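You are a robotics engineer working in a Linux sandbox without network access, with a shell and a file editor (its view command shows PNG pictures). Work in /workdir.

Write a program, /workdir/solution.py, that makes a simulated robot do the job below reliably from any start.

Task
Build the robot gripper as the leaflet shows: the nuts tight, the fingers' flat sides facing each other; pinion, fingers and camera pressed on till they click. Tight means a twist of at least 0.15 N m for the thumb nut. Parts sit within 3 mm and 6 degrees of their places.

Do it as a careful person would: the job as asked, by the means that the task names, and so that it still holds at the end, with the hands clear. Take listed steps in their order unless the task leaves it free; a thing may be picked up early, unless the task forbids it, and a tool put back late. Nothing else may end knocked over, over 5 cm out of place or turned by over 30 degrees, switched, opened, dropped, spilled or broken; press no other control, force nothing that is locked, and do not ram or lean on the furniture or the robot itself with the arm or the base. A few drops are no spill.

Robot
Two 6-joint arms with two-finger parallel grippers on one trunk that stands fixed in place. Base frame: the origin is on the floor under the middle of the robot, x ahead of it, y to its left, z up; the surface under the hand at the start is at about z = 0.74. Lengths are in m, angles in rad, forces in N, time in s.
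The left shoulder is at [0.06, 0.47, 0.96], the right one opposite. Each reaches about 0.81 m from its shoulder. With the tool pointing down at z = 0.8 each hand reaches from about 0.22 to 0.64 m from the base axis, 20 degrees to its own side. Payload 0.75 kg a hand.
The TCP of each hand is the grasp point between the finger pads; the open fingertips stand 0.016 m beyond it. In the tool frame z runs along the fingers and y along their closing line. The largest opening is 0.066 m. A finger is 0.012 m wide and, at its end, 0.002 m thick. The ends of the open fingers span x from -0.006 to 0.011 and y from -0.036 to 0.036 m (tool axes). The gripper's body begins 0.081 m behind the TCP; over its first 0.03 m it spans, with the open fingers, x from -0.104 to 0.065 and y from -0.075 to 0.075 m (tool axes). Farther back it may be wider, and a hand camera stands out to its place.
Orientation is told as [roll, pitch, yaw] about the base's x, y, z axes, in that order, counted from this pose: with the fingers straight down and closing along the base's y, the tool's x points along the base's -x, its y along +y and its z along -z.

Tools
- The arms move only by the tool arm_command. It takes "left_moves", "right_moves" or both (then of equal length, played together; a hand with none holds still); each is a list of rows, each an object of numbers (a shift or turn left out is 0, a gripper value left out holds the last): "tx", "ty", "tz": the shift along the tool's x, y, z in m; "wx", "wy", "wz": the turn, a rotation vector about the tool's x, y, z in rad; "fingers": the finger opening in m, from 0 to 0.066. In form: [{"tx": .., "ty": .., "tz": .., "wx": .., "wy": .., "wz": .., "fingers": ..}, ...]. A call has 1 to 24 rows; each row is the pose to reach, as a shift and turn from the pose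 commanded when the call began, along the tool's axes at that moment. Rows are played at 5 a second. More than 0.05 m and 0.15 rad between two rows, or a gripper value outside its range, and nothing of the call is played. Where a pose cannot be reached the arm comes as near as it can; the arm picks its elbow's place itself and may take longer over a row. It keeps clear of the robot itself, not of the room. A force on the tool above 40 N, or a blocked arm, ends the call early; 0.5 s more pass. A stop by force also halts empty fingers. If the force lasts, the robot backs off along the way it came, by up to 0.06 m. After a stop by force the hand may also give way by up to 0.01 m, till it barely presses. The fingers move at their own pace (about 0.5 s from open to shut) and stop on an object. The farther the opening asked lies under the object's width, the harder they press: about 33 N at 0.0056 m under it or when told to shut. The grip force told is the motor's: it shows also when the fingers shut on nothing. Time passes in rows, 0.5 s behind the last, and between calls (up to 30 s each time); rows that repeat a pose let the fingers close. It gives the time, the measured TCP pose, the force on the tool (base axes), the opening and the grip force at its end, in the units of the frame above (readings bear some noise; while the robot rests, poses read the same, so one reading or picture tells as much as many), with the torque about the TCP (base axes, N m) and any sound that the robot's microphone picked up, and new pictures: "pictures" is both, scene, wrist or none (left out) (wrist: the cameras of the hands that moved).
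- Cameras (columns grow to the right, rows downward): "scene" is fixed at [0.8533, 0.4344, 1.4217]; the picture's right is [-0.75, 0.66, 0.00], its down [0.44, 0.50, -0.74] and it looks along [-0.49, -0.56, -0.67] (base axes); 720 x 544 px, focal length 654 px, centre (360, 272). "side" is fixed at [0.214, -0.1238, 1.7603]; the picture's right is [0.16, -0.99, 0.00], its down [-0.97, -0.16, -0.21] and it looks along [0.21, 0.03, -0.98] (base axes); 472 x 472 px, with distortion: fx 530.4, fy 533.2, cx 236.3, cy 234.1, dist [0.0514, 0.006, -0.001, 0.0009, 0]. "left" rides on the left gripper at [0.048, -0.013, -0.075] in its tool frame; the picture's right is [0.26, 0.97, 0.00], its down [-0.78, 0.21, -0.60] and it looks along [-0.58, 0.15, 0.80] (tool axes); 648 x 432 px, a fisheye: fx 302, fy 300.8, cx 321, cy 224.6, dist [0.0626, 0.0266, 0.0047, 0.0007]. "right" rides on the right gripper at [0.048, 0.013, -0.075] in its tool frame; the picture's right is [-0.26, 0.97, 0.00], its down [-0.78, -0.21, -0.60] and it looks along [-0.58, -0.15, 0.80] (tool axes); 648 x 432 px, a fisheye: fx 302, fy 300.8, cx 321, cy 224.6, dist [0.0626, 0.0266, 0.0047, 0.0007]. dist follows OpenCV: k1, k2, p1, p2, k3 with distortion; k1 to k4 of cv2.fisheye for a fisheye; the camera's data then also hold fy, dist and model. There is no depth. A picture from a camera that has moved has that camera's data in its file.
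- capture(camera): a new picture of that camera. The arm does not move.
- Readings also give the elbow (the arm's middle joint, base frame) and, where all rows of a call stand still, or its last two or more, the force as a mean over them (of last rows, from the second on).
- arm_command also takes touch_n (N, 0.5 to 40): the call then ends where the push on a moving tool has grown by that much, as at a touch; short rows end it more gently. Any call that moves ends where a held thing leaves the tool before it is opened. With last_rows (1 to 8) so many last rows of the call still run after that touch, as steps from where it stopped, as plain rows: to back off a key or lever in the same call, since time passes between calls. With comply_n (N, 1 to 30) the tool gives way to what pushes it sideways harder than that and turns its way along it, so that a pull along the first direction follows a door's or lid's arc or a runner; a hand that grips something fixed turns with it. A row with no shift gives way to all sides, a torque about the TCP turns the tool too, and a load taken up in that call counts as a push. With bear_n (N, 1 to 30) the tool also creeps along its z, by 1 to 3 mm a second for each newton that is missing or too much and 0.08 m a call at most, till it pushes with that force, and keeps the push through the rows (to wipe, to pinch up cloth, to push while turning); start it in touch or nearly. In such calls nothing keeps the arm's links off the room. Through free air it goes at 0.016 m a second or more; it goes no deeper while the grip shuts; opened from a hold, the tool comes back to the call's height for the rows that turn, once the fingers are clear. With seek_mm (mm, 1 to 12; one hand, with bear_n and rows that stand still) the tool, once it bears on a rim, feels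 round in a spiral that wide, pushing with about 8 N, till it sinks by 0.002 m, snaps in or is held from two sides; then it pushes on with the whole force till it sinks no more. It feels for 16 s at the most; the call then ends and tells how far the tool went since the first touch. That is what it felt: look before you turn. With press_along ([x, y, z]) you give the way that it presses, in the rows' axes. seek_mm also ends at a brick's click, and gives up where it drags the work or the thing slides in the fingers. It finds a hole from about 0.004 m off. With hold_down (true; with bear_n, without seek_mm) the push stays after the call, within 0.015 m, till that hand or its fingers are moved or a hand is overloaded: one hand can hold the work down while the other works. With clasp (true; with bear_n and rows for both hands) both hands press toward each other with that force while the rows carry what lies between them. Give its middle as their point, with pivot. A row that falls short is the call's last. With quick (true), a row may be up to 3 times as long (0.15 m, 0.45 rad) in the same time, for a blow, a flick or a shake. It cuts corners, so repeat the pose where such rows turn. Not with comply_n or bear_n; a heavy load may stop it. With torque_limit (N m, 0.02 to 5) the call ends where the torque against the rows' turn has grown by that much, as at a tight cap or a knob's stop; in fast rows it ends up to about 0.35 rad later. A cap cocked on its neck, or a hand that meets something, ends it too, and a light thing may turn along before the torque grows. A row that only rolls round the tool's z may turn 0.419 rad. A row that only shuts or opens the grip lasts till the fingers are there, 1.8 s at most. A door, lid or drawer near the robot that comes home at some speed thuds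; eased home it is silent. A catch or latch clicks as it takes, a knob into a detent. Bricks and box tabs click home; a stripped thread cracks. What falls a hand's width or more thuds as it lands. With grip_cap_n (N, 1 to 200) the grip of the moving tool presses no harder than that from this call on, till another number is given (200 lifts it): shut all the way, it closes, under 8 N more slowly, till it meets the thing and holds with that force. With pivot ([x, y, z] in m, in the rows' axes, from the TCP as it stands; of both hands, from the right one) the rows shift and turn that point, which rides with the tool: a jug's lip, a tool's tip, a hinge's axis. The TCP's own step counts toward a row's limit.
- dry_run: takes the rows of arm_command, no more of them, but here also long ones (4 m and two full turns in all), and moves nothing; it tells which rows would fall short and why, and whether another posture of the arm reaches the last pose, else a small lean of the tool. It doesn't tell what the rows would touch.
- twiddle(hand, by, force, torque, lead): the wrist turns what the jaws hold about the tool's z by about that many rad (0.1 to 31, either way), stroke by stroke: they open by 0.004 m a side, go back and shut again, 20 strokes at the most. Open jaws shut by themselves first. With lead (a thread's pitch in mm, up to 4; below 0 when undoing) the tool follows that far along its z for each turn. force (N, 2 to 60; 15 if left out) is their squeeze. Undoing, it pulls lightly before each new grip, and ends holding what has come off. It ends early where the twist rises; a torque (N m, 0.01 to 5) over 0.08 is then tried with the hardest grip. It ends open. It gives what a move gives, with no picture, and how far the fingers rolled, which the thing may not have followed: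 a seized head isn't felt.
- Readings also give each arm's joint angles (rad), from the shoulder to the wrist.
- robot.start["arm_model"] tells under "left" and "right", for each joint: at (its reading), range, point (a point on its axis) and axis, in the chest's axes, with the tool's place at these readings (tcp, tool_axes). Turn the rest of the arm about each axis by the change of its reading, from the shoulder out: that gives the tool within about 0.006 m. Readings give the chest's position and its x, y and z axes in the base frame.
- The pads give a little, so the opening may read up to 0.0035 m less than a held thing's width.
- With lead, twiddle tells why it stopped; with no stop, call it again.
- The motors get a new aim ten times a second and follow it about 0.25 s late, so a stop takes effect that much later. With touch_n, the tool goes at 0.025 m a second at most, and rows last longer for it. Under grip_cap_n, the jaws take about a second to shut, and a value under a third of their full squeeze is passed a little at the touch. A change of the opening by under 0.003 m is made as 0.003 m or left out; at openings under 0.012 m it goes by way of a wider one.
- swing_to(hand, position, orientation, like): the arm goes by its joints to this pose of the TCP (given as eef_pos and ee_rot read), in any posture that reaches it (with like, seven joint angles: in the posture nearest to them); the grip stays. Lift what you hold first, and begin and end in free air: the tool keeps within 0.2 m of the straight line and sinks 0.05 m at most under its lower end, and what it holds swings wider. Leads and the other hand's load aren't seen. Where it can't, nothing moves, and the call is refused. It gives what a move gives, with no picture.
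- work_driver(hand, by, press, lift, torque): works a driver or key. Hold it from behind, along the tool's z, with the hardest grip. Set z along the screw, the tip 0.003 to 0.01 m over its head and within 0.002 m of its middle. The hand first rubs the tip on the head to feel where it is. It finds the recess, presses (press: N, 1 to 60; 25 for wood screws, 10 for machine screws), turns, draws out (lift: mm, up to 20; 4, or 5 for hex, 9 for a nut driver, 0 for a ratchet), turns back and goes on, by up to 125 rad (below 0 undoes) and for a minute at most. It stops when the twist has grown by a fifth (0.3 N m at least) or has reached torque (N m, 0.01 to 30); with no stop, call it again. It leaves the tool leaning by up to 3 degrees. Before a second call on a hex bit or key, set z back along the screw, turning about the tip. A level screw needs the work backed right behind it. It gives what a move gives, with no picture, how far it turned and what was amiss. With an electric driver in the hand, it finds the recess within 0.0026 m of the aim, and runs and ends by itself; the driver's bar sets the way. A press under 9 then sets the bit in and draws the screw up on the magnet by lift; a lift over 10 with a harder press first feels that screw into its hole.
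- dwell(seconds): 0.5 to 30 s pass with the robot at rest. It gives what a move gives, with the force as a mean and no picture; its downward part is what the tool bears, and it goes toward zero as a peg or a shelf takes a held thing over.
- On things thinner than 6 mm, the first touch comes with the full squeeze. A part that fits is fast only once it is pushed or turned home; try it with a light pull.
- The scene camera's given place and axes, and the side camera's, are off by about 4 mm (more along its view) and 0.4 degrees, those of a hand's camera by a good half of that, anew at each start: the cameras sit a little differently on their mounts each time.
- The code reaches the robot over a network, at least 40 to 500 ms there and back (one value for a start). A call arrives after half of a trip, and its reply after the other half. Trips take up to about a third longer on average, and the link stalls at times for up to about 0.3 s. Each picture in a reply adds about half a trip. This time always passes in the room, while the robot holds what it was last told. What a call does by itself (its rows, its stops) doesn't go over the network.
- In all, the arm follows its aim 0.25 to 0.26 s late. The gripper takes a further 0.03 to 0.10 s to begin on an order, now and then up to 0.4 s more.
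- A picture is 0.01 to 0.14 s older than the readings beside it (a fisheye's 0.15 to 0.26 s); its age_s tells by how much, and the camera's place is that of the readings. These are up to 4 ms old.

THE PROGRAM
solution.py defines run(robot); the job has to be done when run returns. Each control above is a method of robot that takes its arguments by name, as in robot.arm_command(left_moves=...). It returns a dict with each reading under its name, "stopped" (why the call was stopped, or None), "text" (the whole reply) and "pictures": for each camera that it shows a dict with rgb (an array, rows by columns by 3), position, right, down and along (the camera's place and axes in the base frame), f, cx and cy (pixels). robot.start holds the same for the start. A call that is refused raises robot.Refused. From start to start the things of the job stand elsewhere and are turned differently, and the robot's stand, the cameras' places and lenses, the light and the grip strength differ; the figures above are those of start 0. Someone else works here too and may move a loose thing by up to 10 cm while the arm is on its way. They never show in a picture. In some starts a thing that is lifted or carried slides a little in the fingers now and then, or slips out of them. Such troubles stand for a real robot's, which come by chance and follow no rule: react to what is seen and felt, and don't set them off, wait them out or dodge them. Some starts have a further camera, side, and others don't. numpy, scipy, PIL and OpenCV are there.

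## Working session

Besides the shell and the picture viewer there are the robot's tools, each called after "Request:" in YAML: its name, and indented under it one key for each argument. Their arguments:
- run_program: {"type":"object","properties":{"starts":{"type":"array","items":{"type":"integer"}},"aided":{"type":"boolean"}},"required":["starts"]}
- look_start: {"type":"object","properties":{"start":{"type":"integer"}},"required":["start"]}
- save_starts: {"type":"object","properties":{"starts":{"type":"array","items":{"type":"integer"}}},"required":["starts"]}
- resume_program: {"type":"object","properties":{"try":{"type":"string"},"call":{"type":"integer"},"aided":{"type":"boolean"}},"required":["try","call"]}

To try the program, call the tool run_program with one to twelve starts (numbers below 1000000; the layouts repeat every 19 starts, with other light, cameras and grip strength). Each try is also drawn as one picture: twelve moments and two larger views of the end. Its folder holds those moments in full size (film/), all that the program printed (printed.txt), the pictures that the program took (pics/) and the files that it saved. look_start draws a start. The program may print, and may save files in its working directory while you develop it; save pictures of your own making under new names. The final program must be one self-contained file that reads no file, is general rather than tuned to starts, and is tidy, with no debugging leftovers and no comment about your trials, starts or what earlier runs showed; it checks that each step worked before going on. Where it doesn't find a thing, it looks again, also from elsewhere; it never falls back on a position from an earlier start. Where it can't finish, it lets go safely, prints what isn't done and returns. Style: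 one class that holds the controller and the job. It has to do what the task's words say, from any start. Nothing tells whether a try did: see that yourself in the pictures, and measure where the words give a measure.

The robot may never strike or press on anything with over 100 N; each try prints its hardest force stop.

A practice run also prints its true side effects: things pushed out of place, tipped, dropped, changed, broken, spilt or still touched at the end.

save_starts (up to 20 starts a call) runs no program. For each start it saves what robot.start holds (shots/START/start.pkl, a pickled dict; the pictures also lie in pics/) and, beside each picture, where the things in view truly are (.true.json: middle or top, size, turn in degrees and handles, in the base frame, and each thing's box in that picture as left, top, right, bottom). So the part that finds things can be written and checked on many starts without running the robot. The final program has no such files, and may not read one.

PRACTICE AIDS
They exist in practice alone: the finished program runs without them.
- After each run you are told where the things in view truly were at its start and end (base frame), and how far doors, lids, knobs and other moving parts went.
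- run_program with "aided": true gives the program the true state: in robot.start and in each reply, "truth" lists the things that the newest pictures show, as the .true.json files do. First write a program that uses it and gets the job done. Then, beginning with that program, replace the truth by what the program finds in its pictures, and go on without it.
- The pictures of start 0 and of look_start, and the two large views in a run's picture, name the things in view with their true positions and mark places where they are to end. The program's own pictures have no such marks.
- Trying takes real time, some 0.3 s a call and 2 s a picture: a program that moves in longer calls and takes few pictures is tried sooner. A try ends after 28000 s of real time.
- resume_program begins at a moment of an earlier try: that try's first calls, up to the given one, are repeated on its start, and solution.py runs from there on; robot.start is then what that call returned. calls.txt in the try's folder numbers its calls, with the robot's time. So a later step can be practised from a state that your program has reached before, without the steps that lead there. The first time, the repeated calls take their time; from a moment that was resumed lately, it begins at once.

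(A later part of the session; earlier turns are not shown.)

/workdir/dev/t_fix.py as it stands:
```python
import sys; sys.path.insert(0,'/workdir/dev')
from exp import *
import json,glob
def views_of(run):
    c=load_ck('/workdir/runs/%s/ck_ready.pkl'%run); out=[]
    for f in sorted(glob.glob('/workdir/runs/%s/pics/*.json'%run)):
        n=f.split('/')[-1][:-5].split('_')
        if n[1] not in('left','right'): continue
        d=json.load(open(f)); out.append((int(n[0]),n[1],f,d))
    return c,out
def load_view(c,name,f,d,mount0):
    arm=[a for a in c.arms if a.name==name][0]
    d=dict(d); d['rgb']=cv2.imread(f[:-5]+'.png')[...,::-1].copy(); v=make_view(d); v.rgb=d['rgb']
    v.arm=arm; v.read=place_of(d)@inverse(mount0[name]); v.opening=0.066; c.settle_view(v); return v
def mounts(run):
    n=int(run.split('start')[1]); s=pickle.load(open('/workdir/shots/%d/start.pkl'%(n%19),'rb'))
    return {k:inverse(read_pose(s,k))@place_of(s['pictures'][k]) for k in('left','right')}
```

View /workdir/tmp/a.png

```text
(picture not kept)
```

```bash
cd /workdir; cat src/h_hand.py
```

```text
from g_plan import *


class Handler(Planner):

    # ------------------------------------------------------------ taking and putting down

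    def come_down(self, arm, tool):
        """Move in along the fingers to a pose, and anew with a correction if the hand ends too far off."""
        correction = np.zeros(3)
        for attempt in range(3):
            goal = tool @ shift(correction)
            if attempt:
                self.glide(arm, goal @ shift((0, 0, -0.025)), rest=1)
            near = goal @ shift((0, 0, -0.007))
            self.follow(arm, self.straight(arm, arm.tool, near, 0.012) + self.straight(arm, near, goal, 0.0025))
            error = move(inverse(tool) @ arm.tool, PADS) - PADS
            self.note('down', arm, tool)
            if not 2 * MM < np.linalg.norm(error) < 7 * MM:
                break
            correction = np.minimum(correction - 0.5 * error, (np.inf, np.inf, MM))
            correction += tool[2, :3] * max(0, -MM - tool[2, :3] @ correction)
        return np.linalg.norm(error) < 4 * MM

    def grasp(self, part, plan):
        """Check the part from just above, close on it, lift it and see how it sits in the fingers."""
        arm, kind, things = self.use(plan.arm), part.kind, self.obstacles(part)
        grip, halfway = (inverse(part.pose) @ slanted(part.pose @ plan.grip, plan.slant * share) for share in (1, 0.5))
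        width = plan.width + SLANT_WIDTH * np.linalg.norm(plan.slant)
        gap = next((gap for gap in (0.012, 0.008, 0.0039) if self.fits(kind, part.pose, grip, width, things, gap)), 0.002)
        view = self.look_from(arm, part.pose @ grip @ shift((0, 0, -0.035)), fingers=min(WIDEST, width + 2 * gap))
        seen = self.refit(view, kind, part.pose, (0.003, 0.003, 0.001, 0.03, 0.03, 0.001 if kind.round else 0.08), things)
        self.note('hover', view, seen, part)
        part.shunned.append((arm, plan.index))
        if seen.score < 0.45:
            raise Trouble(f'the {kind.name} is not where it was seen')
        part.pose = seen.pose
        if not self.come_down(arm, part.pose @ grip):
            raise Trouble(f'the hand met something beside the {kind.name}')
        self.work_fingers(arm, 0)
        self.note('shut', arm, part.pose @ grip, plan)
        if not plan.width - 0.0055 < arm.opening < width + 0.001:
            raise Trouble(f'the fingers did not close on the {kind.name} as they should')
        lay = inverse(arm.tool) @ part.pose
        point, spin = move(lay @ plan.grip, PADS), turn_vector(turn_onto((lay @ plan.grip)[:3, 1], Y))
        holds = [nudged(lay, np.r_[0, -point[1], 0, spin * share], point) for share in (1, 0.5, 0)]
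        arm.load = Rec(kind=kind, part=part, hold=holds[0], grip=halfway, width=plan.width, support=0.65, job=None)
        self.parts = [other for other in self.parts if other is not part]
        self.glide(arm, self.raised(arm, arm.tool, 0.035), rest=1, pictures='wrist')
        self.check_hold(arm, self.hand_view(arm), holds[1:] if np.linalg.norm(spin) > 0.1 else [])

    def check_hold(self, arm, view, guesses=()):
        """Measure how the part sits in the fingers; it may have slid or turned between them, and a nut may be upside down.

        The picture tells a small part's distance poorly, so a change of that alone is not believed."""
        load, kind, shape = arm.load, arm.load.kind, arm.load.kind.shape
        others = [(other, inverse(view.tool) @ M) for other, M in self.obstacles()]
        bodies, sights, spread = [(shape, np.eye(4))], [(view, arm.mount)], (0.002, 0.0003, 0.001, 0.01, 0.03, 0.01)
        fits = [fit(bodies, guess, sights, spread, (4, 3, 2, 1.5, 1, 1), None, others) for guess in [load.hold, *guesses]]
        if max(item.support for item in fits) < 0.8 * load.support:
            for x, z, a in itertools.product((0, -0.003, 0.003), (0, -0.004, 0.004), (0, -0.12, 0.12, -0.3, 0.3)):
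                guess = nudged(load.hold, np.array([x, 0, z, 0, a, 0]), PADS)
                fits.append(fit(bodies, guess, sights, np.multiply(spread, 2), (7, 5, 3, 2, 1.5, 1, 1), None, others))
        found = max(fits, key=lambda item: item.support + 0.03 * (item is fits[0]) - 0.3 * angle_of(inverse(load.hold) @ item.pose)
                    + 0.4 * contrast(view, arm.mount, shape, item.pose, kind.colour).inside)
        if kind.name == 'nut':
            for z in np.arange(-6, 7, 2) * MM + shape.high[2]:
                other = fit(bodies, found.pose @ pose(rot_x(np.pi), UP * z), sights, spread, (4, 3, 2, 1.5, 1, 1), None, others)
                if other.support > max(0.6, found.support + 0.12):
                    found = other
                    break
        self.note('hold', view, arm, found)
        middle = move(found.pose, shape.middle)
        slid, sight = middle - move(load.hold, shape.middle), unit(middle - arm.mount[:3, 3])
        unsure = 1.2 * MM if kind.name == 'pad' else 0.5 * MM * bool(load.job and shape.radius < 0.02)
        only_depth = np.linalg.norm(np.cross(slid, sight)) < unsure
        load.hold, load.support = shift(-sight * (slid @ sight) * only_depth) @ found.pose, found.support
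        if found.support < 0.25 or angle_of(load.hold @ load.grip) > 0.6:
            raise Trouble(f'the {kind.name} sits badly in the fingers')

    def put_down(self, arm, place):
        """Set the held part on the mat and leave it."""
        load = arm.load
        self.travel(arm, shift((0, 0, 0.015)) @ place @ inverse(load.hold), rest=1, pictures='wrist')
        if load.support > 0.25:
            self.check_hold(arm, self.hand_view(arm))
        self.glide(arm, shift((0, 0, -MM)) @ place @ inverse(load.hold), 0.003)
        self.let_go(arm, 0.004)

    def stow(self, arm):
        """Put the held part on a free spot of the mat, as nearly as it is held as it can rest."""
        load, kind, things, options = arm.load, arm.load.kind, self.obstacles(), []
        R = (arm.tool @ load.hold)[:3, :3]
        up = R @ kind.ups[np.argmax(kind.ups @ R[2])]
        for spot, a, rise in itertools.product(self.free_spots(load.part), np.arange(24) * np.pi / 12, (0, 0.004, 0.012)):
            place = laid(kind.shape, rot_z(a) @ turn_onto(up, UP) @ R, spot[:2], self.base[2, 3] + rise)
            tool = place @ inverse(load.hold)
            options.append((min(strain(arm, backward(arm.shoulder, tool)), 99) + 300 * rise, place, tool))
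        options.sort(key=lambda option: option[0])
        load.support = 0
        self.put_down(arm, next((place for _, place, tool in options if self.clearance(
            arm, tool, min(WIDEST, arm.opening + 0.01), things, False) > 0), options[0][1]))

    def let_go(self, arm, gap):
        load, opening = arm.load, max(arm.opening, arm.load.width)
        load.part.pose, arm.load = arm.tool @ load.hold, None
        self.parts.append(load.part)
        self.work_fingers(arm, min(WIDEST, opening + 2 * gap))
        self.glide(arm, arm.tool @ shift((0, 0, -0.03)))

    def pick_part(self, step):
        """A loose part for a step, just seen from near by."""
        kind = self.kit[step.name]
        for surveys in range(4):
            loose = [part for part in self.parts if part.kind is kind and not part.step]
            if loose and (surveys or not self.lacking(kind) and any(part.failures < 3 for part in loose)):
                part = min(loose, key=lambda part: part.failures + np.linalg.norm((part.pose - self.base @ step.place)[:3, 3]))
                if self.inspect(part):
                    return part
                self.decoys.append((kind, move(part.pose, kind.shape.middle)))
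            self.survey()
        raise Trouble(f'no {kind.name} was found')

    def carry(self, part, plan):
        """Take a part up and, unless the plan is to fit it, put it down on its new spot."""
        self.note('move', part, plan)
        self.grasp(part, plan)
        if plan.slant.any():
            self.stow(plan.arm)
            part.shunned = []
        elif not plan.final:
            self.put_down(plan.arm, plan.place)
            part.pose, part.shunned = plan.rest, []

    def fetch(self, step):
        """Bring a part into a hand that can fit it; gives that arm and the part's goal in the base's axes."""
        part = self.pick_part(step)
        part.failures += 1
        for _ in range(6):
            plan = self.plan(part, step)
            if plan is None and not self.clear_round(part):
                part.failures += 2
                raise Trouble(f'no grip takes the {step.name} to its place')
            if plan:
                self.carry(part, plan)
                if plan.final:
                    return plan.arm, inverse(self.base) @ shift(-UP * part.kind.drop) @ plan.place
            if not self.inspect(part):
                break
        raise Trouble(f'the {step.name} could not be brought to hand')

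    def last_step_for(self, part):
        return [step for step in self.steps if step.name == part.kind.name][-1]

    def put_aside(self, part):
        """Move a loose part to a free spot of the mat; tells whether a hand could get at it."""
        part.failures += 1
        if not self.inspect(part):
            self.survey()
            raise Trouble(f'the {part.kind.name} is not where it was seen')
        plan = self.plan(part, self.last_step_for(part), False)
        if plan:
            self.carry(part, plan)
            part.handy, part.failures = True, 0
        return bool(plan)

    def clear_round(self, part):
        """Move the nearest loose neighbour of a part away; tells whether there was one."""
        gaps = [(distance_between(part.kind.shape, part.pose, other.kind.shape, other.pose, 0.05), k)
                for k, other in enumerate(self.parts) if other is not part and not other.step]
        return any(self.put_aside(other) for other in [self.parts[k] for gap, k in sorted(gaps) if gap < 0.05])

    def bring_forward(self):
        """Move loose parts from behind the base to the front while the hands can still get at them."""
        for part in [part for part in self.parts if not part.step and not part.handy and part.failures < 6]:
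            part.handy = not self.gets_hemmed_in(part, self.last_step_for(part)) or self.put_aside(part)
```

```bash
cd /workdir; ls runs/040_start65/film; ls runs/040_start65/pics | tail -6; ls runs/040_start65 | grep -v jpg; cat runs/040_start65/printed.txt | tail -20 | cut -c1-400
```

```text
00_0s.png
01_52s.png
02_100s.png
03_188s.png
04_298s.png
05_467s.png
06_652s.png
07_905s.png
08_1117s.png
09_1377s.png
10_1612s.png
11_1924s.png
682_right.json
682_right.png
683_right.json
683_right.png
685_right.json
685_right.png
calls.log
calls.txt
ck_done0.pkl
ck_done1.pkl
ck_done10.pkl
ck_done11.pkl
ck_done12.pkl
ck_done13.pkl
ck_done2.pkl
ck_done3.pkl
ck_done4.pkl
ck_done5.pkl
ck_done6.pkl
ck_done7.pkl
ck_done8.pkl
ck_done9.pkl
ck_held0.pkl
ck_held1.pkl
ck_held10.pkl
ck_held11.pkl
ck_held12.pkl
ck_held13.pkl
ck_held2.pkl
ck_held3.pkl
ck_held4.pkl
ck_held5.pkl
ck_held6.pkl
ck_held7.pkl
ck_held8.pkl
ck_held9.pkl
ck_ready.pkl
film
film.png
log.txt
pics
printed.txt
solution.py
done 14 troubles 9 calls 646 time 1924
```

View /workdir/runs/040_start65/film/11_1924s.png

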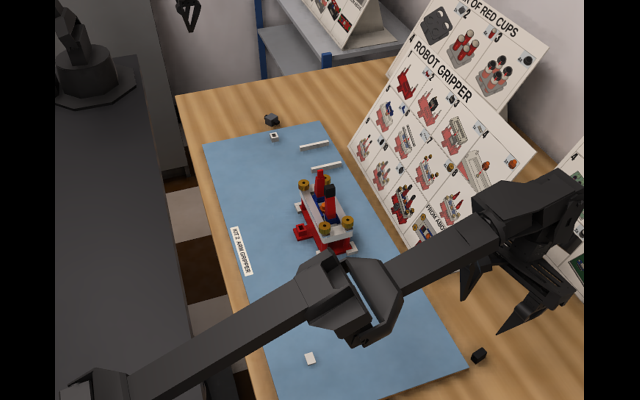

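View /workdir/runs/040_start65/pics/685_right.png

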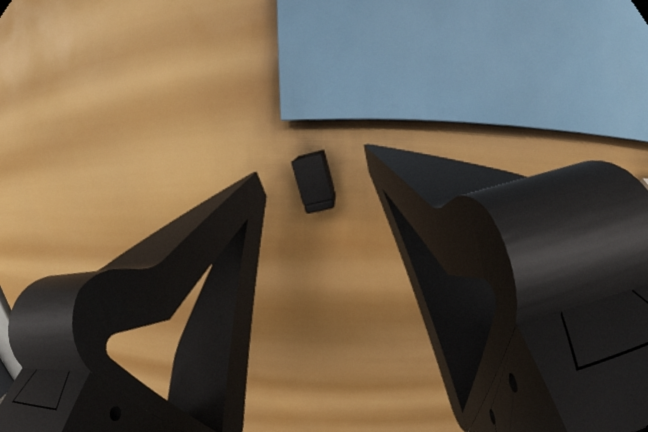

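```bash
cd /workdir; tail -32 runs/040_start65/calls.log | head -14 | cut -c1-900
```

```text
615 1868.8 arm_command 
616 1870.0 arm_command 
617 1872.2 arm_command 
618 1873.8 arm_command 
619 1875.4 arm_command 
620 1880.4 arm_command 
621 1885.2 arm_command 
622 1894.1 arm_command 
623 1895.6 arm_command 
624 1897.5 arm_command ['stops so far: 1, the hardest at 40 N', 'stopped in row 5 (right hand): the force on the tool passed its limit at 40 N (the readings are from after the stop); the commanded pose is now the measured one']
625 1898.5 swing_to ['stops so far: 1, the hardest at 40 N']
626 1899.8 arm_command ['stops so far: 1, the hardest at 40 N']
627 1901.3 arm_command ['stops so far: 2, the hardest at 40 N', 'stopped in row 4 (right hand): the force on the tool passed its limit at 40 N (the readings are from after the stop); the commanded pose is now the measured one']
628 1902.3 swing_to ['stops so far: 2, the hardest at 40 N']
```

```bash
cd /workdir; grep -n -B3 -A14 "def before_leaflet" src/*.py; grep -n "LEAFLET\|MAT_LOW" src/d_kit.py; ls runs/040_start65/pics | head -8; ls shots | head -50 | tr '\n' ' '
```

```text
src/d_kit.py-40-    return Rec(**{name: make_shape(own, step=3, colours=('white', 'grey', 'black')) for name, own in solids.items()})
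src/d_kit.py-41-
src/d_kit.py-42-
src/d_kit.py:43:def before_leaflet(points):
src/d_kit.py-44-    """How far points in the base's axes stay from the leaflet, which leans back behind the middle of the mat."""
src/d_kit.py-45-    return np.maximum((0.15 - points[..., 0]) * 0.92 + (points[..., 2] + MAT_THICKNESS) * 0.39, np.abs(points[..., 1]) - 0.25)
src/d_kit.py-46-
src/d_kit.py-47-
src/d_kit.py-48-def part_shapes():
src/d_kit.py-49-    rim = outline(-30, 30, -74, 74, 0, 4)
src/d_kit.py-50-    ends = [np.vstack([rim[:10], [[-30, 52, 0], [30, 52, 0]]]), np.vstack([rim[10:], [[30, -52, 0], [-30, -52, 0]]])]
src/d_kit.py-51-    track = [block(-30, 30, -74, 74, 0, 4, 4), block(17.3, 30, -53, 53, 4, 15), block(-30, -17.3, -53, 53, 4, 15),
src/d_kit.py-52-             block(-9, 9, -53, 53, 4, 8)] + [(e + [0, 0, 4], e + [0, 0, 15]) for e in ends]
src/d_kit.py-53-    track_holes = [(circle(x, y, z, 3.4), s) for x, y in STUDS for z, s in ((15, 1), (0, -1))]
src/d_kit.py-54-    return {
src/d_kit.py-55-        'servo': make_shape([block(-11.9, 11.9, -22.4, 22.4, 0, 33.9, 1), rod(0, 11, 4, 33.9, 45), rod(0, 11, 2.9, 45, 50.6)],
src/d_kit.py-56-                            [(circle(x, y, 34.2, 1.5, 12), 1) for x in (9, -9) for y in (19.5, -19.5)]),
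src/d_kit.py-57-        'track': make_shape(track, track_holes + [(circle(0, 0, 8, 5.3), 1), (circle(0, 0, 0, 5.3), -1)], 1.5),
7:MAT_LOW, MAT_HIGH = np.array([-0.185, -0.36]), np.array([0.115, 0.36])
000_left.json
000_left.png
000_right.json
000_right.png
000_scene.json
000_scene.png
000_side.json
000_side.png
0 1 10 11 12 13 14 15 16 17 18 2 3 39 4 41 48 5 55 6 7 8 9 
```

View /workdir/runs/040_start65/film.png

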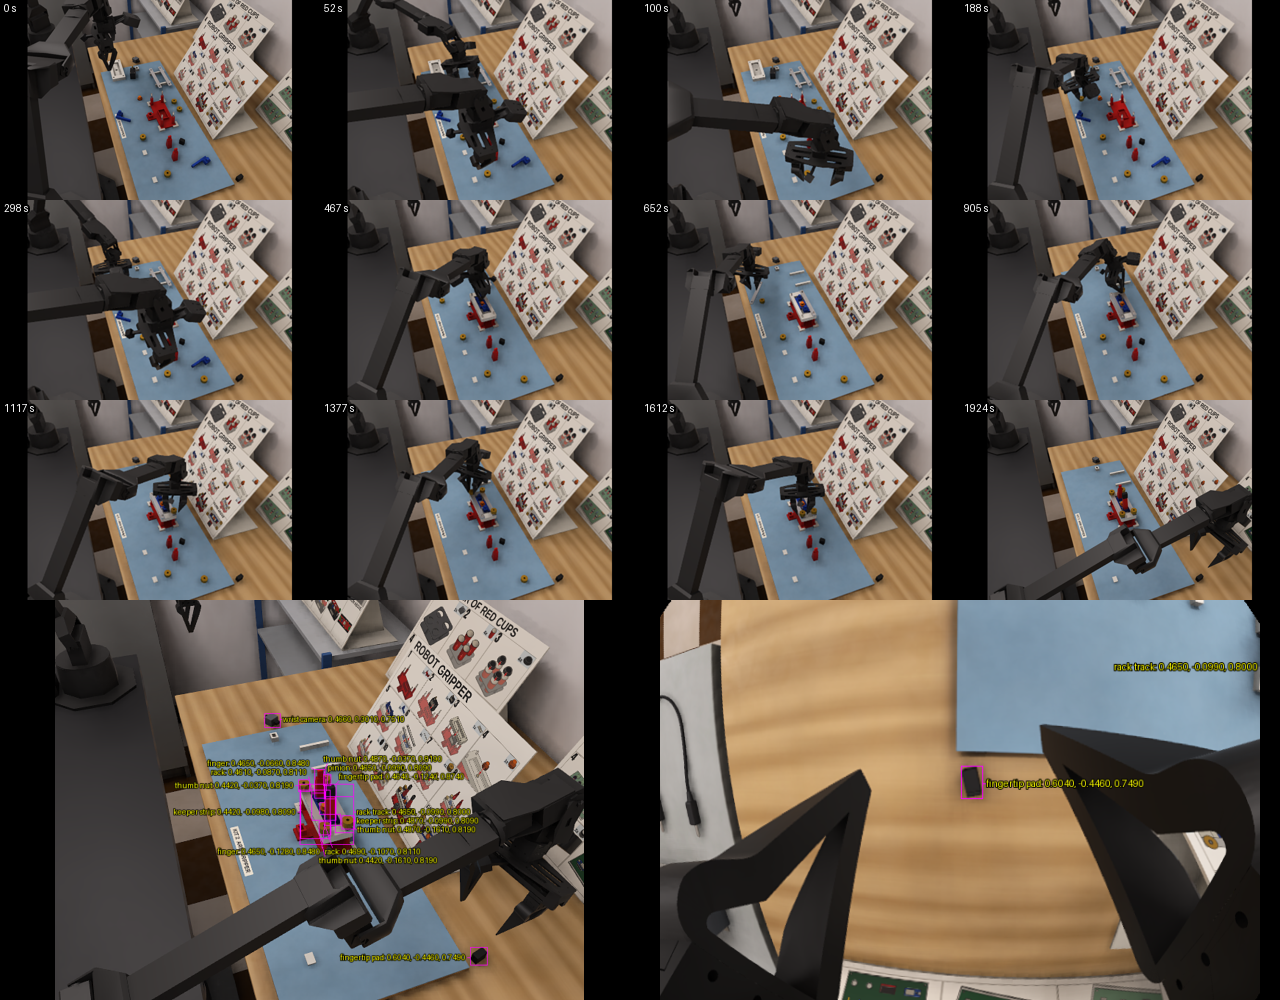

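```bash
cd /workdir; cat runs/040_start65/pics/685_right.json; echo; cat dev/t_far.py | head -40; cat tmp/stub.py; ls dev
```

```text
{"position": [0.5809, -0.4403, 0.8757], "right": [0.0309, 0.9995, 0.0007], "down": [0.9027, -0.0281, 0.4294], "along": [0.4292, -0.0127, -0.9031], "f": 302.0, "cx": 321.0, "cy": 224.6, "fy": 300.8, "dist": [0.0626, 0.0266, 0.0047, 0.0007], "model": "fisheye", "age_s": 0.212}
import sys; sys.path.insert(0,'/workdir/dev')
from t_plan2 import *
def far(c,name): return max([p for p in c.parts if p.kind.name==name and not p.step],key=lambda p:p.pose[0,3])
def report(c,p,slants=SLANTS[:7],gap=0.004):
    things=c.obstacles(p); least,sl=c.first_grips(p,things,slants,gap); G=grips_of(p.kind)
    print(p.kind.name,r1(move(inverse(c.base)@p.pose,p.kind.shape.middle)),'feasible',np.isfinite(least).sum())
    for i in np.argsort(least,axis=None)[:3]:
        k,g=np.unravel_index(i,least.shape)
        if not np.isfinite(least[k,g]): break
        T=slanted(p.pose@G.poses[g],sl[k,g])
        print('  ',c.arms[k].name,'cost %.2f+%.2f slant %s w %.0f tilt %.0f'%(least[k,g],G.costs[g],sl[k,g],G.widths[g]*1e3,np.degrees(np.arccos(-T[2,2]))),backward(c.arms[k].shoulder,T).round(2),'clear %.1f'%(1e3*c.clearance(None,T,G.widths[g]+2*gap+SLANT_WIDTH*np.linalg.norm(sl[k,g]),things,False)),'tip z %.1f'%(1e3*(move(T,JAW.corners)[:,2].min()-c.base[2,3])))
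if __name__=='__main__':
    c,n=fresh('035_start17','done0'); p=far(c,'pad'); print((inverse(c.base)@p.pose).round(3)); report(c,p)
    c,n=fresh('035_start17','done12'); p=far(c,'pad'); report(c,p)
    c,n=fresh('035_start13','done0'); p=far(c,'nut'); print(p.pose[2,2]); report(c,p)
    p.pose=p.pose@pose(rot_x(np.pi),(0,0,0.016)) if p.pose[2,2]>0 else p.pose; report(c,p)
    c,n=fresh('035_start13','done9'); p=far(c,'nut'); print(p.pose[2,2]); report(c,p)
import sys; sys.path.insert(0,'/workdir/dev')
from exp import *
def run(robot):
    c=Dev(Proxy(robot)); guarded(c,c.run)
__pycache__
ba0.py
build.py
cal.pkl
cal.py
cal2.py
cal3.py
cal4.py
col1.py
col2.py
crops.py
dbg.py
dims.py
ed.py
exp.py
f.sh
f1.py
f2.py
f3.py
f4.py
fg0.py
fg1.npy
fg1.py
fg2.pkl
fg2.py
fg3.pkl
fg3.py
fx.py
geo.py
id1.py
lf.py
lib.py
off.py
parts.py
pics.py
plot.py
sheet.py
st_hold.py
st_land.py
st_nut.py
t_close.py
t_dim.py
t_fail.py
t_far.py
t_fix.py
t_gut.py
t_hold.py
t_leaf.py
t_mount.py
t_p2.py
t_pad.py
t_pad2.py
t_plan.py
t_plan2.py
t_sag.py
t_show.py
t_stock.py
t_z.py
top.py
```

```bash
cd /workdir; cat src/g_plan.py; cat dev/dev.py 2>/dev/null | head -150
```

```text
from f_find import *


class Planner(Finder):

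    # ------------------------------------------------------------ choosing grips

    def fits(self, kind, M, grip, width, things, gap):
        """Whether the hand has room to hold a part at M by a grip and to come and go, opened by a gap each side."""
        tool, opening = M @ grip, min(WIDEST, width + 2 * gap)
        return all(self.clearance(None, tool @ shift((0, 0, -back)), opening, things, False, kind.dip) > least
                   for back, least in ((0, 0.25 * gap), (0.02, 1.5 * MM)))

    def grip_costs(self, kind, M, floor, rise=0.02, final=False):
        """For each arm, the cost of each grip on a part at M that has to rise by some height or, if final, to be fitted."""
        grips = grips_of(kind)
        tools = M @ grips.poses
        rows = tools[:, 2]
        jaws = rows[:, :3] @ (JAW.corners * (1, 0, 1)).T - np.abs(rows[:, 1:2]) * (JAW.corners[:, 1] + grips.widths[:, None] / 2 + 0.004)
        lowest = rows[:, 3] + np.minimum(jaws.min(1) - MM, (rows[:, :3] @ PALM.corners.T).min(1) - 0.006)
        chosen = (lowest > floor - kind.dip) & (grips.costs < (1 if final else np.inf))
        tilt, skew = np.arccos(np.clip(-rows[chosen, 2], -1, 1)), rows[chosen, 1]
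        costs = np.full((2, len(tools)), np.inf, np.float32)
        for cost, arm in zip(costs, self.arms):
            low, high = (strain(arm, backward(arm.shoulder, shift(UP * height) @ tools[chosen])) for height in (0, rise))
            cost[chosen] = np.maximum(low, high) + 0.8 * tilt ** 2 + 6 * np.maximum(0, tilt - 0.7) ** 2 + 3 * skew ** 2
            if final:
                cost[chosen] += 3 * low + kind.upright * tilt ** 2 + 15 * np.maximum(0, tilt - 0.5) ** 2 + 20 * skew ** 2
        return costs

    def free_spots(self, part):
        """Roomy places on the mat where a part can be put down: for either arm and for both."""
        xs, ys = np.arange(MAT_LOW[0] + 0.02, MAT_HIGH[0] - 0.02, 0.01), np.arange(MAT_LOW[1] + 0.02, MAT_HIGH[1] - 0.01, 0.01)
        local = np.stack([*np.meshgrid(xs, ys), np.zeros((len(ys), len(xs)))], -1).reshape(-1, 3)
        spots, room = move(self.base, local), 0.02 + np.minimum(local[:, :2] - MAT_LOW, MAT_HIGH - local[:, :2]).min(1)
        for shape, M in self.known_things(part):
            points = move(M, shape.points[::5])
            apart = np.linalg.norm(spots[:, None, :2] - points[:, :2], axis=-1)
            room = np.minimum(room, (apart + 0.02 * (shape is self.fixtures.flat) - 0.02 * (shape is self.base_shape)).min(1))
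        room = np.minimum(room - part.kind.shape.radius, 0.045)
        far = np.array([np.linalg.norm((spots - arm.shoulder)[:, :2], axis=1) for arm in self.arms])
        chosen = []
        for awkward in (*np.abs(far - 0.42), np.maximum(0, far.max(0) - 0.5), np.maximum(0, far.max(0) - 0.5)):
            merit = room - 0.1 * awkward - sum(np.linalg.norm(spots - spot, axis=1) < 0.06 for spot in chosen)
            chosen.append(spots[np.argmax(merit)])
        return chosen

    def first_grips(self, part, things, slants, gap):
        """For each arm and grip on a loose part, the least cost and the slant of the hand that gives it."""
        kind, grips, costs = part.kind, grips_of(part.kind), []
        for slant in slants:
            poses, askew = slanted(part.pose @ grips.poses, slant) @ inverse(grips.poses), np.linalg.norm(slant)
            near = things + [(kind.hull, part.pose)] * bool(askew)
            costs.append(self.grip_costs(kind, poses, self.base[2, 3] - MAT_THICKNESS) + 3 * askew)
            for g in np.flatnonzero(np.isfinite(costs[-1].min(0))):
                if not self.fits(kind, poses[g], grips.poses[g], grips.widths[g] + SLANT_WIDTH * askew, near, gap):
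                    costs[-1][:, g] = np.inf
        least = np.min(costs, axis=0)
        for arm, g in part.shunned:
            least[int(arm is self.arms[1])] += 0.7 * np.exp(-(np.abs(grips.poses - grips.poses[g]).max((1, 2)) / 0.3) ** 2)
        return least, slants[np.argmin(costs, axis=0)]

    def plan(self, part, step, at_once=True):
        """The next move of a part toward a step's place: arm, grip, and where to put it, if need be on the mat first.

        Where no grip is in reach the hand comes at a slant, and the part turns as the fingers close."""
        kind, grips, things, verdicts = part.kind, grips_of(part.kind), self.obstacles(part), {}
        floor = self.base[2, 3]

        def roomy(M, g, gap):
            key = (np.round(M @ grips.poses[g], 4) + 0.0).tobytes()
            if key not in verdicts:
                verdicts[key] = self.fits(kind, M, grips.poses[g], grips.widths[g], things, gap)
            return verdicts[key]

        for count, gap, good_enough in ((1, 0.004, 2.5), (7, 0.004, 4), (13, 0.004, 5), (None, 0.004, 5), (None, 0.002, np.inf)):
            start, slants = self.first_grips(part, things, SLANTS[:count], gap)
            if start.min() < good_enough:
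                break
        places = list(shift(UP * kind.drop) @ self.base @ step.place @ kind.alike)
        coming = [self.grip_costs(kind, M, floor, step.depth + 0.01, True) for M in places]
        for M, costs in zip(places, coming):
            costs[:, [g for g in np.flatnonzero(np.isfinite(costs.min(0))) if not roomy(M, g, 0.001)]] = np.inf
        if kind.name == 'nut':
            coming = list(np.max([np.roll(coming, turn_steps, 0) for turn_steps in range(4)], axis=0))
        going, goals, barred = list(coming), len(places), np.where(~slants.any(-1) & at_once, 0, np.inf)
        if (start + barred + np.min(coming, axis=0) + grips.costs).min() > REGRIP:
            for spot, up, heading in itertools.product(self.free_spots(part), kind.stands, np.arange(12) * np.pi / 6):
                places.append(laid(kind.shape, rot_z(heading) @ turn_onto(up, UP), spot[:2], floor))
                coming.append(self.grip_costs(kind, tipped(kind, places[-1], grips.poses), floor))
                going.append(self.grip_costs(kind, places[-1], floor))
        coming, going, final = np.array(coming), np.array(going), np.arange(len(places)) < goals
        for _ in range(300):
            to_go = np.where(final, 0, np.inf).astype(np.float32)
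            for _ in range(4):
                holding = (coming + to_go[:, None, None]).min(0) + grips.costs
                to_go = np.where(final, 0, (going + holding).min((1, 2)) + REGRIP).astype(np.float32)
            onward = coming + to_go[:, None, None]
            onward[:goals] += barred
            total = start + onward.min(0) + grips.costs
            if not np.isfinite(total.min()):
                break
            k, g = np.unravel_index(np.argmin(total), total.shape)
            i = np.argmin(onward[:, k, g])
            place = places[i] if final[i] else tipped(kind, places[i], grips.poses[[g]])[0]
            checks = [] if final[i] else [(coming, place, g), (going, places[i], np.argmin((going[i] + holding).min(0)))]
            crowded = [(costs, h) for costs, M, h in checks if not roomy(M, h, 0.004)]
            if not crowded:
                self.note('plan', total.min())
                return Rec(arm=self.arms[k], index=g, grip=grips.poses[g], slant=slants[k, g], width=grips.widths[g],
                           place=place, rest=places[i], final=final[i])
            for costs, h in crowded:
                costs[i][:, (np.abs(grips.poses - grips.poses[h]) < (0.14, 0.14, 0.14, 0.003)).all((1, 2))] = np.inf
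        return None

    def gets_hemmed_in(self, part, step):
        """Whether the parts to be fitted before a step would bar most of the good grips on a loose part."""
        kind, grips = part.kind, grips_of(part.kind)
        coming = [(self.kit[other.name].shape, self.base @ other.place) for other in self.steps[:step.number] if not other.part]
        if not coming or np.linalg.norm((part.pose - self.base)[:3, 3]) > 0.25:
            return False
        costs = self.grip_costs(kind, part.pose, self.base[2, 3] - MAT_THICKNESS).min(0) + grips.costs
        good = []
        for g in np.argsort(costs)[:np.isfinite(costs).sum()]:
            if len(good) == 30 or good and costs[g] > costs[good[0]] + 0.7:
                break
            if self.fits(kind, part.pose, grips.poses[g], grips.widths[g], [(self.base_shape, self.base)], 0.004):
                good.append(g)
        return 4 * sum(self.clearance(None, part.pose @ grips.poses[g], min(WIDEST, grips.widths[g] + 0.016), coming, False, 0.02)
                       > 0.006 for g in good) <= len(good)
```

```bash
cd /workdir; cat dev/exp.py; cat dev/t_plan2.py | head -30
```

```text
import sys; sys.path.insert(0,'/workdir/dev')
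from dbg import *
import dbg,traceback,resource
cv2.setNumThreads(1)
Top=[v for v in vars(dbg._top).values() if isinstance(v,type) and issubclass(v,Core)]; Top=max(Top,key=lambda c:len(c.__mro__))
class Proxy:
    def __init__(s,r,n=0): s.r,s.n,s.start,s.Refused=r,n,r.start,r.Refused
    def __getattr__(s,k):
        f=getattr(s.r,k)
        def g(*a,**kw):
            s.n+=1
            try: r=f(*a,**kw)
            except s.Refused as e: open('calls.log','a').write('%d %s REFUSED %s\n'%(s.n,k,e)); raise
            if 'text' in r:
                t=[l for l in r['text'].split('\n') if l and not l.startswith(('left_','right_','chest','time_s','right joints allow','left joints allow'))]
                open('calls.log','a').write('%d %.1f %s %s\n'%(s.n,r.get('time_s',0),k,t or ''))
            return r
        return g
def r1(x,k=1e3): return (np.asarray(x)*k).round(1)
class Dev(Top):
    pic=0; hp=0
    def hand_view(s,arm,picture=None):
        v=Top.hand_view(s,arm,picture); v.rgb=np.asarray(s.reply['pictures'][arm.name]['rgb']); return v
    def shot(s,tag,view,groups,camera=None,**k):
        s.pic+=1
        try: cv2.imwrite('%03d_%s.jpg'%(s.pic,tag),overlay(view,groups,camera,**k)[...,::-1],[1,88])
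        except Exception as e: s.say('no shot',e)
        return '#%d'%s.pic
    def say(s,*a):
        t=' '.join(str(x) for x in ('[%d %.0f]'%(s.robot.n,s.reply['time_s']),*a)); open('log.txt','a').write(t+'\n')
    def heard(s):
        return sorted(set(l[:70] for l in s.reply['text'].split('\n') if l and not l.startswith(('left_','right_','chest','time','stops so far','right joints allow','left joints allow','Pictures','pictures')))) or ''
    def rel(s,p): return (move(inverse(s.base)@p.pose,p.kind.shape.middle)*1e3).round()
    def asm(s,b): return [(sh,b@N) for sh,N in s.assembly()]
    def lg(s,arm): return ((s.lag(arm)-leads(arm,arm.q)[0])*1e3).round().astype(int)
    def note(s,tag,*a):
        if tag=='inspect': v,p,r=a; s.say(tag,p.kind.name,'%.2f rival %.2f tilt %.0f'%(p.score,r,np.degrees(np.arccos(np.clip(p.pose[2,2],-1,1)))),s.rel(p),s.shot(tag,v,[[(p.kind.shape,p.pose)]]))
        elif tag=='anchor': s.say(tag,a[0].name,a[0].anchored,s.lg(a[0]))
        elif tag=='base': s.say(tag,'%.2f %d'%(a[1].support,a[1].count))
        elif tag=='geometry': s.geo='rms %.2f'%np.sqrt(np.mean(a[1]**2))
        elif tag=='survey': s.say(tag,len(a[0]))
        elif tag=='ready': s.say(tag,s.geo,pr(s.base).round(1),len(s.parts),[(p.kind.name,round(p.score,2)) for p in s.parts if p.score<0.75]); s.save('ready')
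        elif tag=='open end': s.say(tag,'%.2f'%a[1],a[2])
        elif tag=='move': p,P=a; s.say('MOVE',p.kind.name,P.arm.name,'final' if P.final else 'down',[round(np.degrees(np.arccos(min(1,-(M@P.grip)[2,2])))) for M in (p.pose,P.place)],'elbow',[round(backward(P.arm.shoulder,M@P.grip)[2],2) for M in (p.pose,P.place)],'w %.0f'%(P.width*1e3),r1(move(P.grip,PADS)))
        elif tag=='hover': v,f,p=a; s.say(tag,'%.2f'%f.score,pr(inverse(p.pose)@f.pose).round(1),s.shot(tag,v,[[(f.kind.shape,f.pose)]]))
        elif tag=='down': s.say(tag,pr(inverse(a[1])@a[0].tool).round(1))
        elif tag=='shut': s.say(tag,a[0].name,pr(inverse(a[1])@a[0].tool).round(1),'open %.1f of %.1f'%(a[0].opening*1e3,a[2].width*1e3),s.reply[a[0].name+'_grip_force'])
        elif tag=='hold': v,arm,f=a; c=contrast(v,arm.mount,arm.load.kind.shape,f.pose,arm.load.kind.colour); s.say(' ',tag,'sup %.2f n %d in %.2f'%(f.support,f.count,c.inside),pr(inverse(arm.load.hold)@f.pose).round(1),s.shot(tag,v,[[(arm.load.kind.shape,f.pose)]],arm.mount))
        elif tag=='assembly':
            v,f,g=a; L=v.arm.load; s.last_asm=f.support
            s.say(' ',tag,'sup %.2f n %d'%(f.support,f.count),pr(inverse(s.base)@f.pose).round(1),s.shot(tag,v,[s.asm(f.pose)]+([[(L.kind.shape,v.tool@L.hold)]] if L else [])))
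        elif tag=='slider': v,b,k,f,B,y,cn,sm=a; s.say(' ',tag,k,'y %.0f fill %.0f/%d sup %.2f n %d'%(y*1e3,sm,cn,f.support,f.count),r1(move(f.pose,PEG*(1,k,1))-PEG*(1,k,1)),r1(turn_vector(f.pose[:3,:3]),57.3),s.shot(tag,v,[[(sh,b@f.pose@N) for sh,N in B]]))
        elif tag=='try': job,e,arm,aside=a; s.say('TRY',job.step.name,job.landings,r1(e[:2]),'aim',r1(aside),'z %.1f'%((e[2]-job.step.depth)*1e3),r1(e[3:],57.3),'enc %.1f'%(arm.tool[2,3]*1e3),'Fz',arm.force[2],'bias',r1(job.bias[:3]),s.heard())
        elif tag=='sink': s.say('SINK','left %.1f'%(a[2]*1e3),'F',a[1].force,s.lg(a[1]),s.heard())
        elif tag=='press': s.say('PRESS',a[2],'dz %.1f'%(a[3]*1e3),'F',a[1].force,s.heard())
        elif tag=='home': job,e,arm=a; s.say('HOME',r1(e[:3]),r1(e[3:],57.3),'F',arm.force,'snap' in s.sounds)
        elif tag=='nudge': s.say('NUDGE',a[0].name,r1(a[1]),'ahead',r1(a[2]),'open',r1(a[0].opening),s.heard())
        elif tag=='started': s.say('STARTED',r1(a[1][:3]),a[2],s.heard())
        elif tag=='turned': s.say(' ',tag,(a[1] or '')[:60],'twist %.2f'%a[2],s.lg(a[0]),a[0].force,s.reply[a[0].name+'_wrist_torque'])
        elif tag=='creep': s.say(' ',tag,a[1],'twist %.2f'%a[2],'q5 %.3f'%a[0].q[5],s.lg(a[0]),s.reply[a[0].name+'_wrist_torque'],'%.1f'%(a[0].opening*1e3),s.heard())
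        elif tag=='stroke': st,arm,d,n,tight=a; s.say('STROKE',arm.name,'tilt %.0f'%np.degrees(np.arccos(min(1,-arm.tool[2,2]))),d,'of',n-1,'turns %.2f'%(st.turned/6.283),tight,'%.1f'%(arm.opening*1e3))
        elif tag=='placed':
            v,p,f,b,fill=a; s.say('PLACED',p.kind.name,'sup %.2f n %d fill %.2f'%(f.support,f.count,fill),r1(move(f.pose,p.kind.shape.middle)-move(p.place,p.kind.shape.middle)),r1(turn_vector(f.pose[:3,:3]@p.goal[:3,:3].T),57.3),s.shot(tag,v,[[(p.kind.shape,b@f.pose)]]))
        elif tag=='fetched': s.save('held%d'%s.no(a[0]))
        elif tag=='trouble':
            s.say('TROUBLE',a[0] if isinstance(a[0],Trouble) else 'EXC '+traceback.format_exc()); s.troubles=getattr(s,'troubles',0)+1
            if s.troubles>s.most_troubles: raise SystemExit
        elif tag=='done': s.say('DONE',s.no(a[0]),a[0].name,'cpu %.0f'%time.process_time(),'mem',resource.getrusage(0).ru_maxrss//1024); s.save('done%d'%s.no(a[0])); s.after(s.no(a[0]))
        elif tag=='log': s.say(*a)
    most_troubles=8; last=99
    def after(s,i):
        if i>=s.last: raise SystemExit
    def no(s,st): return [x is st for x in s.steps].index(True)
    def save(s,name):
        r,rep=s.robot,s.reply; s.robot=None; s.reply={k:v for k,v in rep.items() if k!='pictures'}
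        G={k:v.grips for k,v in s.kit.items()}
        for k in s.kit.values(): k.grips=None
        pickle.dump((r.n,s.__dict__),open('ck_%s.pkl'%name,'wb')); s.robot,s.reply=r,rep; s.say('ck',name,r.n)
        for k,v in s.kit.items(): v.grips=G[k]
def restore(robot,path,cls=Dev):
    n,d=pickle.load(open(path,'rb')); c=cls.__new__(cls); c.__dict__.update(d); c.robot=Proxy(robot,n)
    for k,v in make_kit().items(): c.kit[k].__dict__.update(v.__dict__)
    for a,b in zip(c.steps,steps_of_leaflet()): a.depth=b.depth; a.number=b.number; a.__dict__.setdefault('doubts',0); a.__dict__.setdefault('turned',0)
    c.base_shape,c.base_red=base_shape(); c.fixtures=fixture_shapes(); c.trouble=None
    c.troubles=0
    for p in c.parts: p.__dict__.setdefault('handy',False)
    if 'time_s' in robot.start: c.take_readings(robot.start)
    return c
def load_ck(path):
    n,d=pickle.load(open(path,'rb')); c=Dev.__new__(Dev); c.__dict__.update(d); return c
def guarded(c,f):
    try: f()
    except SystemExit: pass
    except Exception: c.say('CRASH',traceback.format_exc()); print('CRASH',traceback.format_exc()[-300:])
    print('done',sum(s.done for s in c.steps),'troubles',getattr(c,'troubles',0),'calls',c.robot.n,'time %.0f'%c.reply['time_s'])

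def go_on(c):
    def f():
        for arm in c.arms:
            if arm.load and arm.load.job:
                try: c.finish_part(arm,arm.load.job)
                except Trouble as e: c.note('trouble',e); c.persist(c.recover)
        c.finish(c.build())
    guarded(c,f)
import sys; sys.path.insert(0,'/workdir/dev')
from t_fix import *
from multiprocessing import Pool
import io,contextlib,re
class T(Top):
    def note(s,tag,*a):
        if tag=='plan': s.cost=a
def fresh(run,ck='ready'):
    n=int(run.split('start')[1]); o=load_ck('/workdir/runs/%s/ck_%s.pkl'%(run,ck)); c=T(FakeRobot(n)); c.arms=o.arms; c.base=o.base
    c.parts=o.parts
    for p in c.parts:
        p.kind=c.kit[p.kind.name]
        if p.step: p.step=c.steps[p.step.number]; p.step.part=p; p.step.done=True
    return c,n
def survey_views(c,run):
    log=open('/workdir/runs/%s/log.txt'%run).read(); k=int(re.search(r'survey (\d+)',log).group(1)); nb=len(re.findall(r'\] base ',log.split('ready')[0]))
    _,V=views_of(run); m=mounts(run); V=[v for v in V if v[0]>0][nb:nb+k]; out=[]
    for n,name,f,d in V:
        v=load_view(c,name,f,d,m); c.balance(v,v.arm.gain); out.append(v)
    return out
def fail(): raise Trouble()
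def job(run):
    o=io.StringIO()
    with contextlib.redirect_stdout(o):
        c,n=fresh(run); f='/workdir/tmp/stk%d.pkl'%n
        if not os.path.exists(f):
            c.parts=[]; c.take_stock(survey_views(c,run)); print('stock',n,len(c.parts)); compare(c.parts,truth_of(n)); pickle.dump([(p.kind.name,p.pose) for p in c.parts],open(f,'wb'))
        c.parts=[Rec(kind=c.kit[k],pose=M,step=None,shunned=[],failures=0,handy=False) for k,M in pickle.load(open(f,'rb'))]
        if 'noplan' in sys.argv: return o.getvalue()
        print('start',n,end=': '); t=time.process_time()
```

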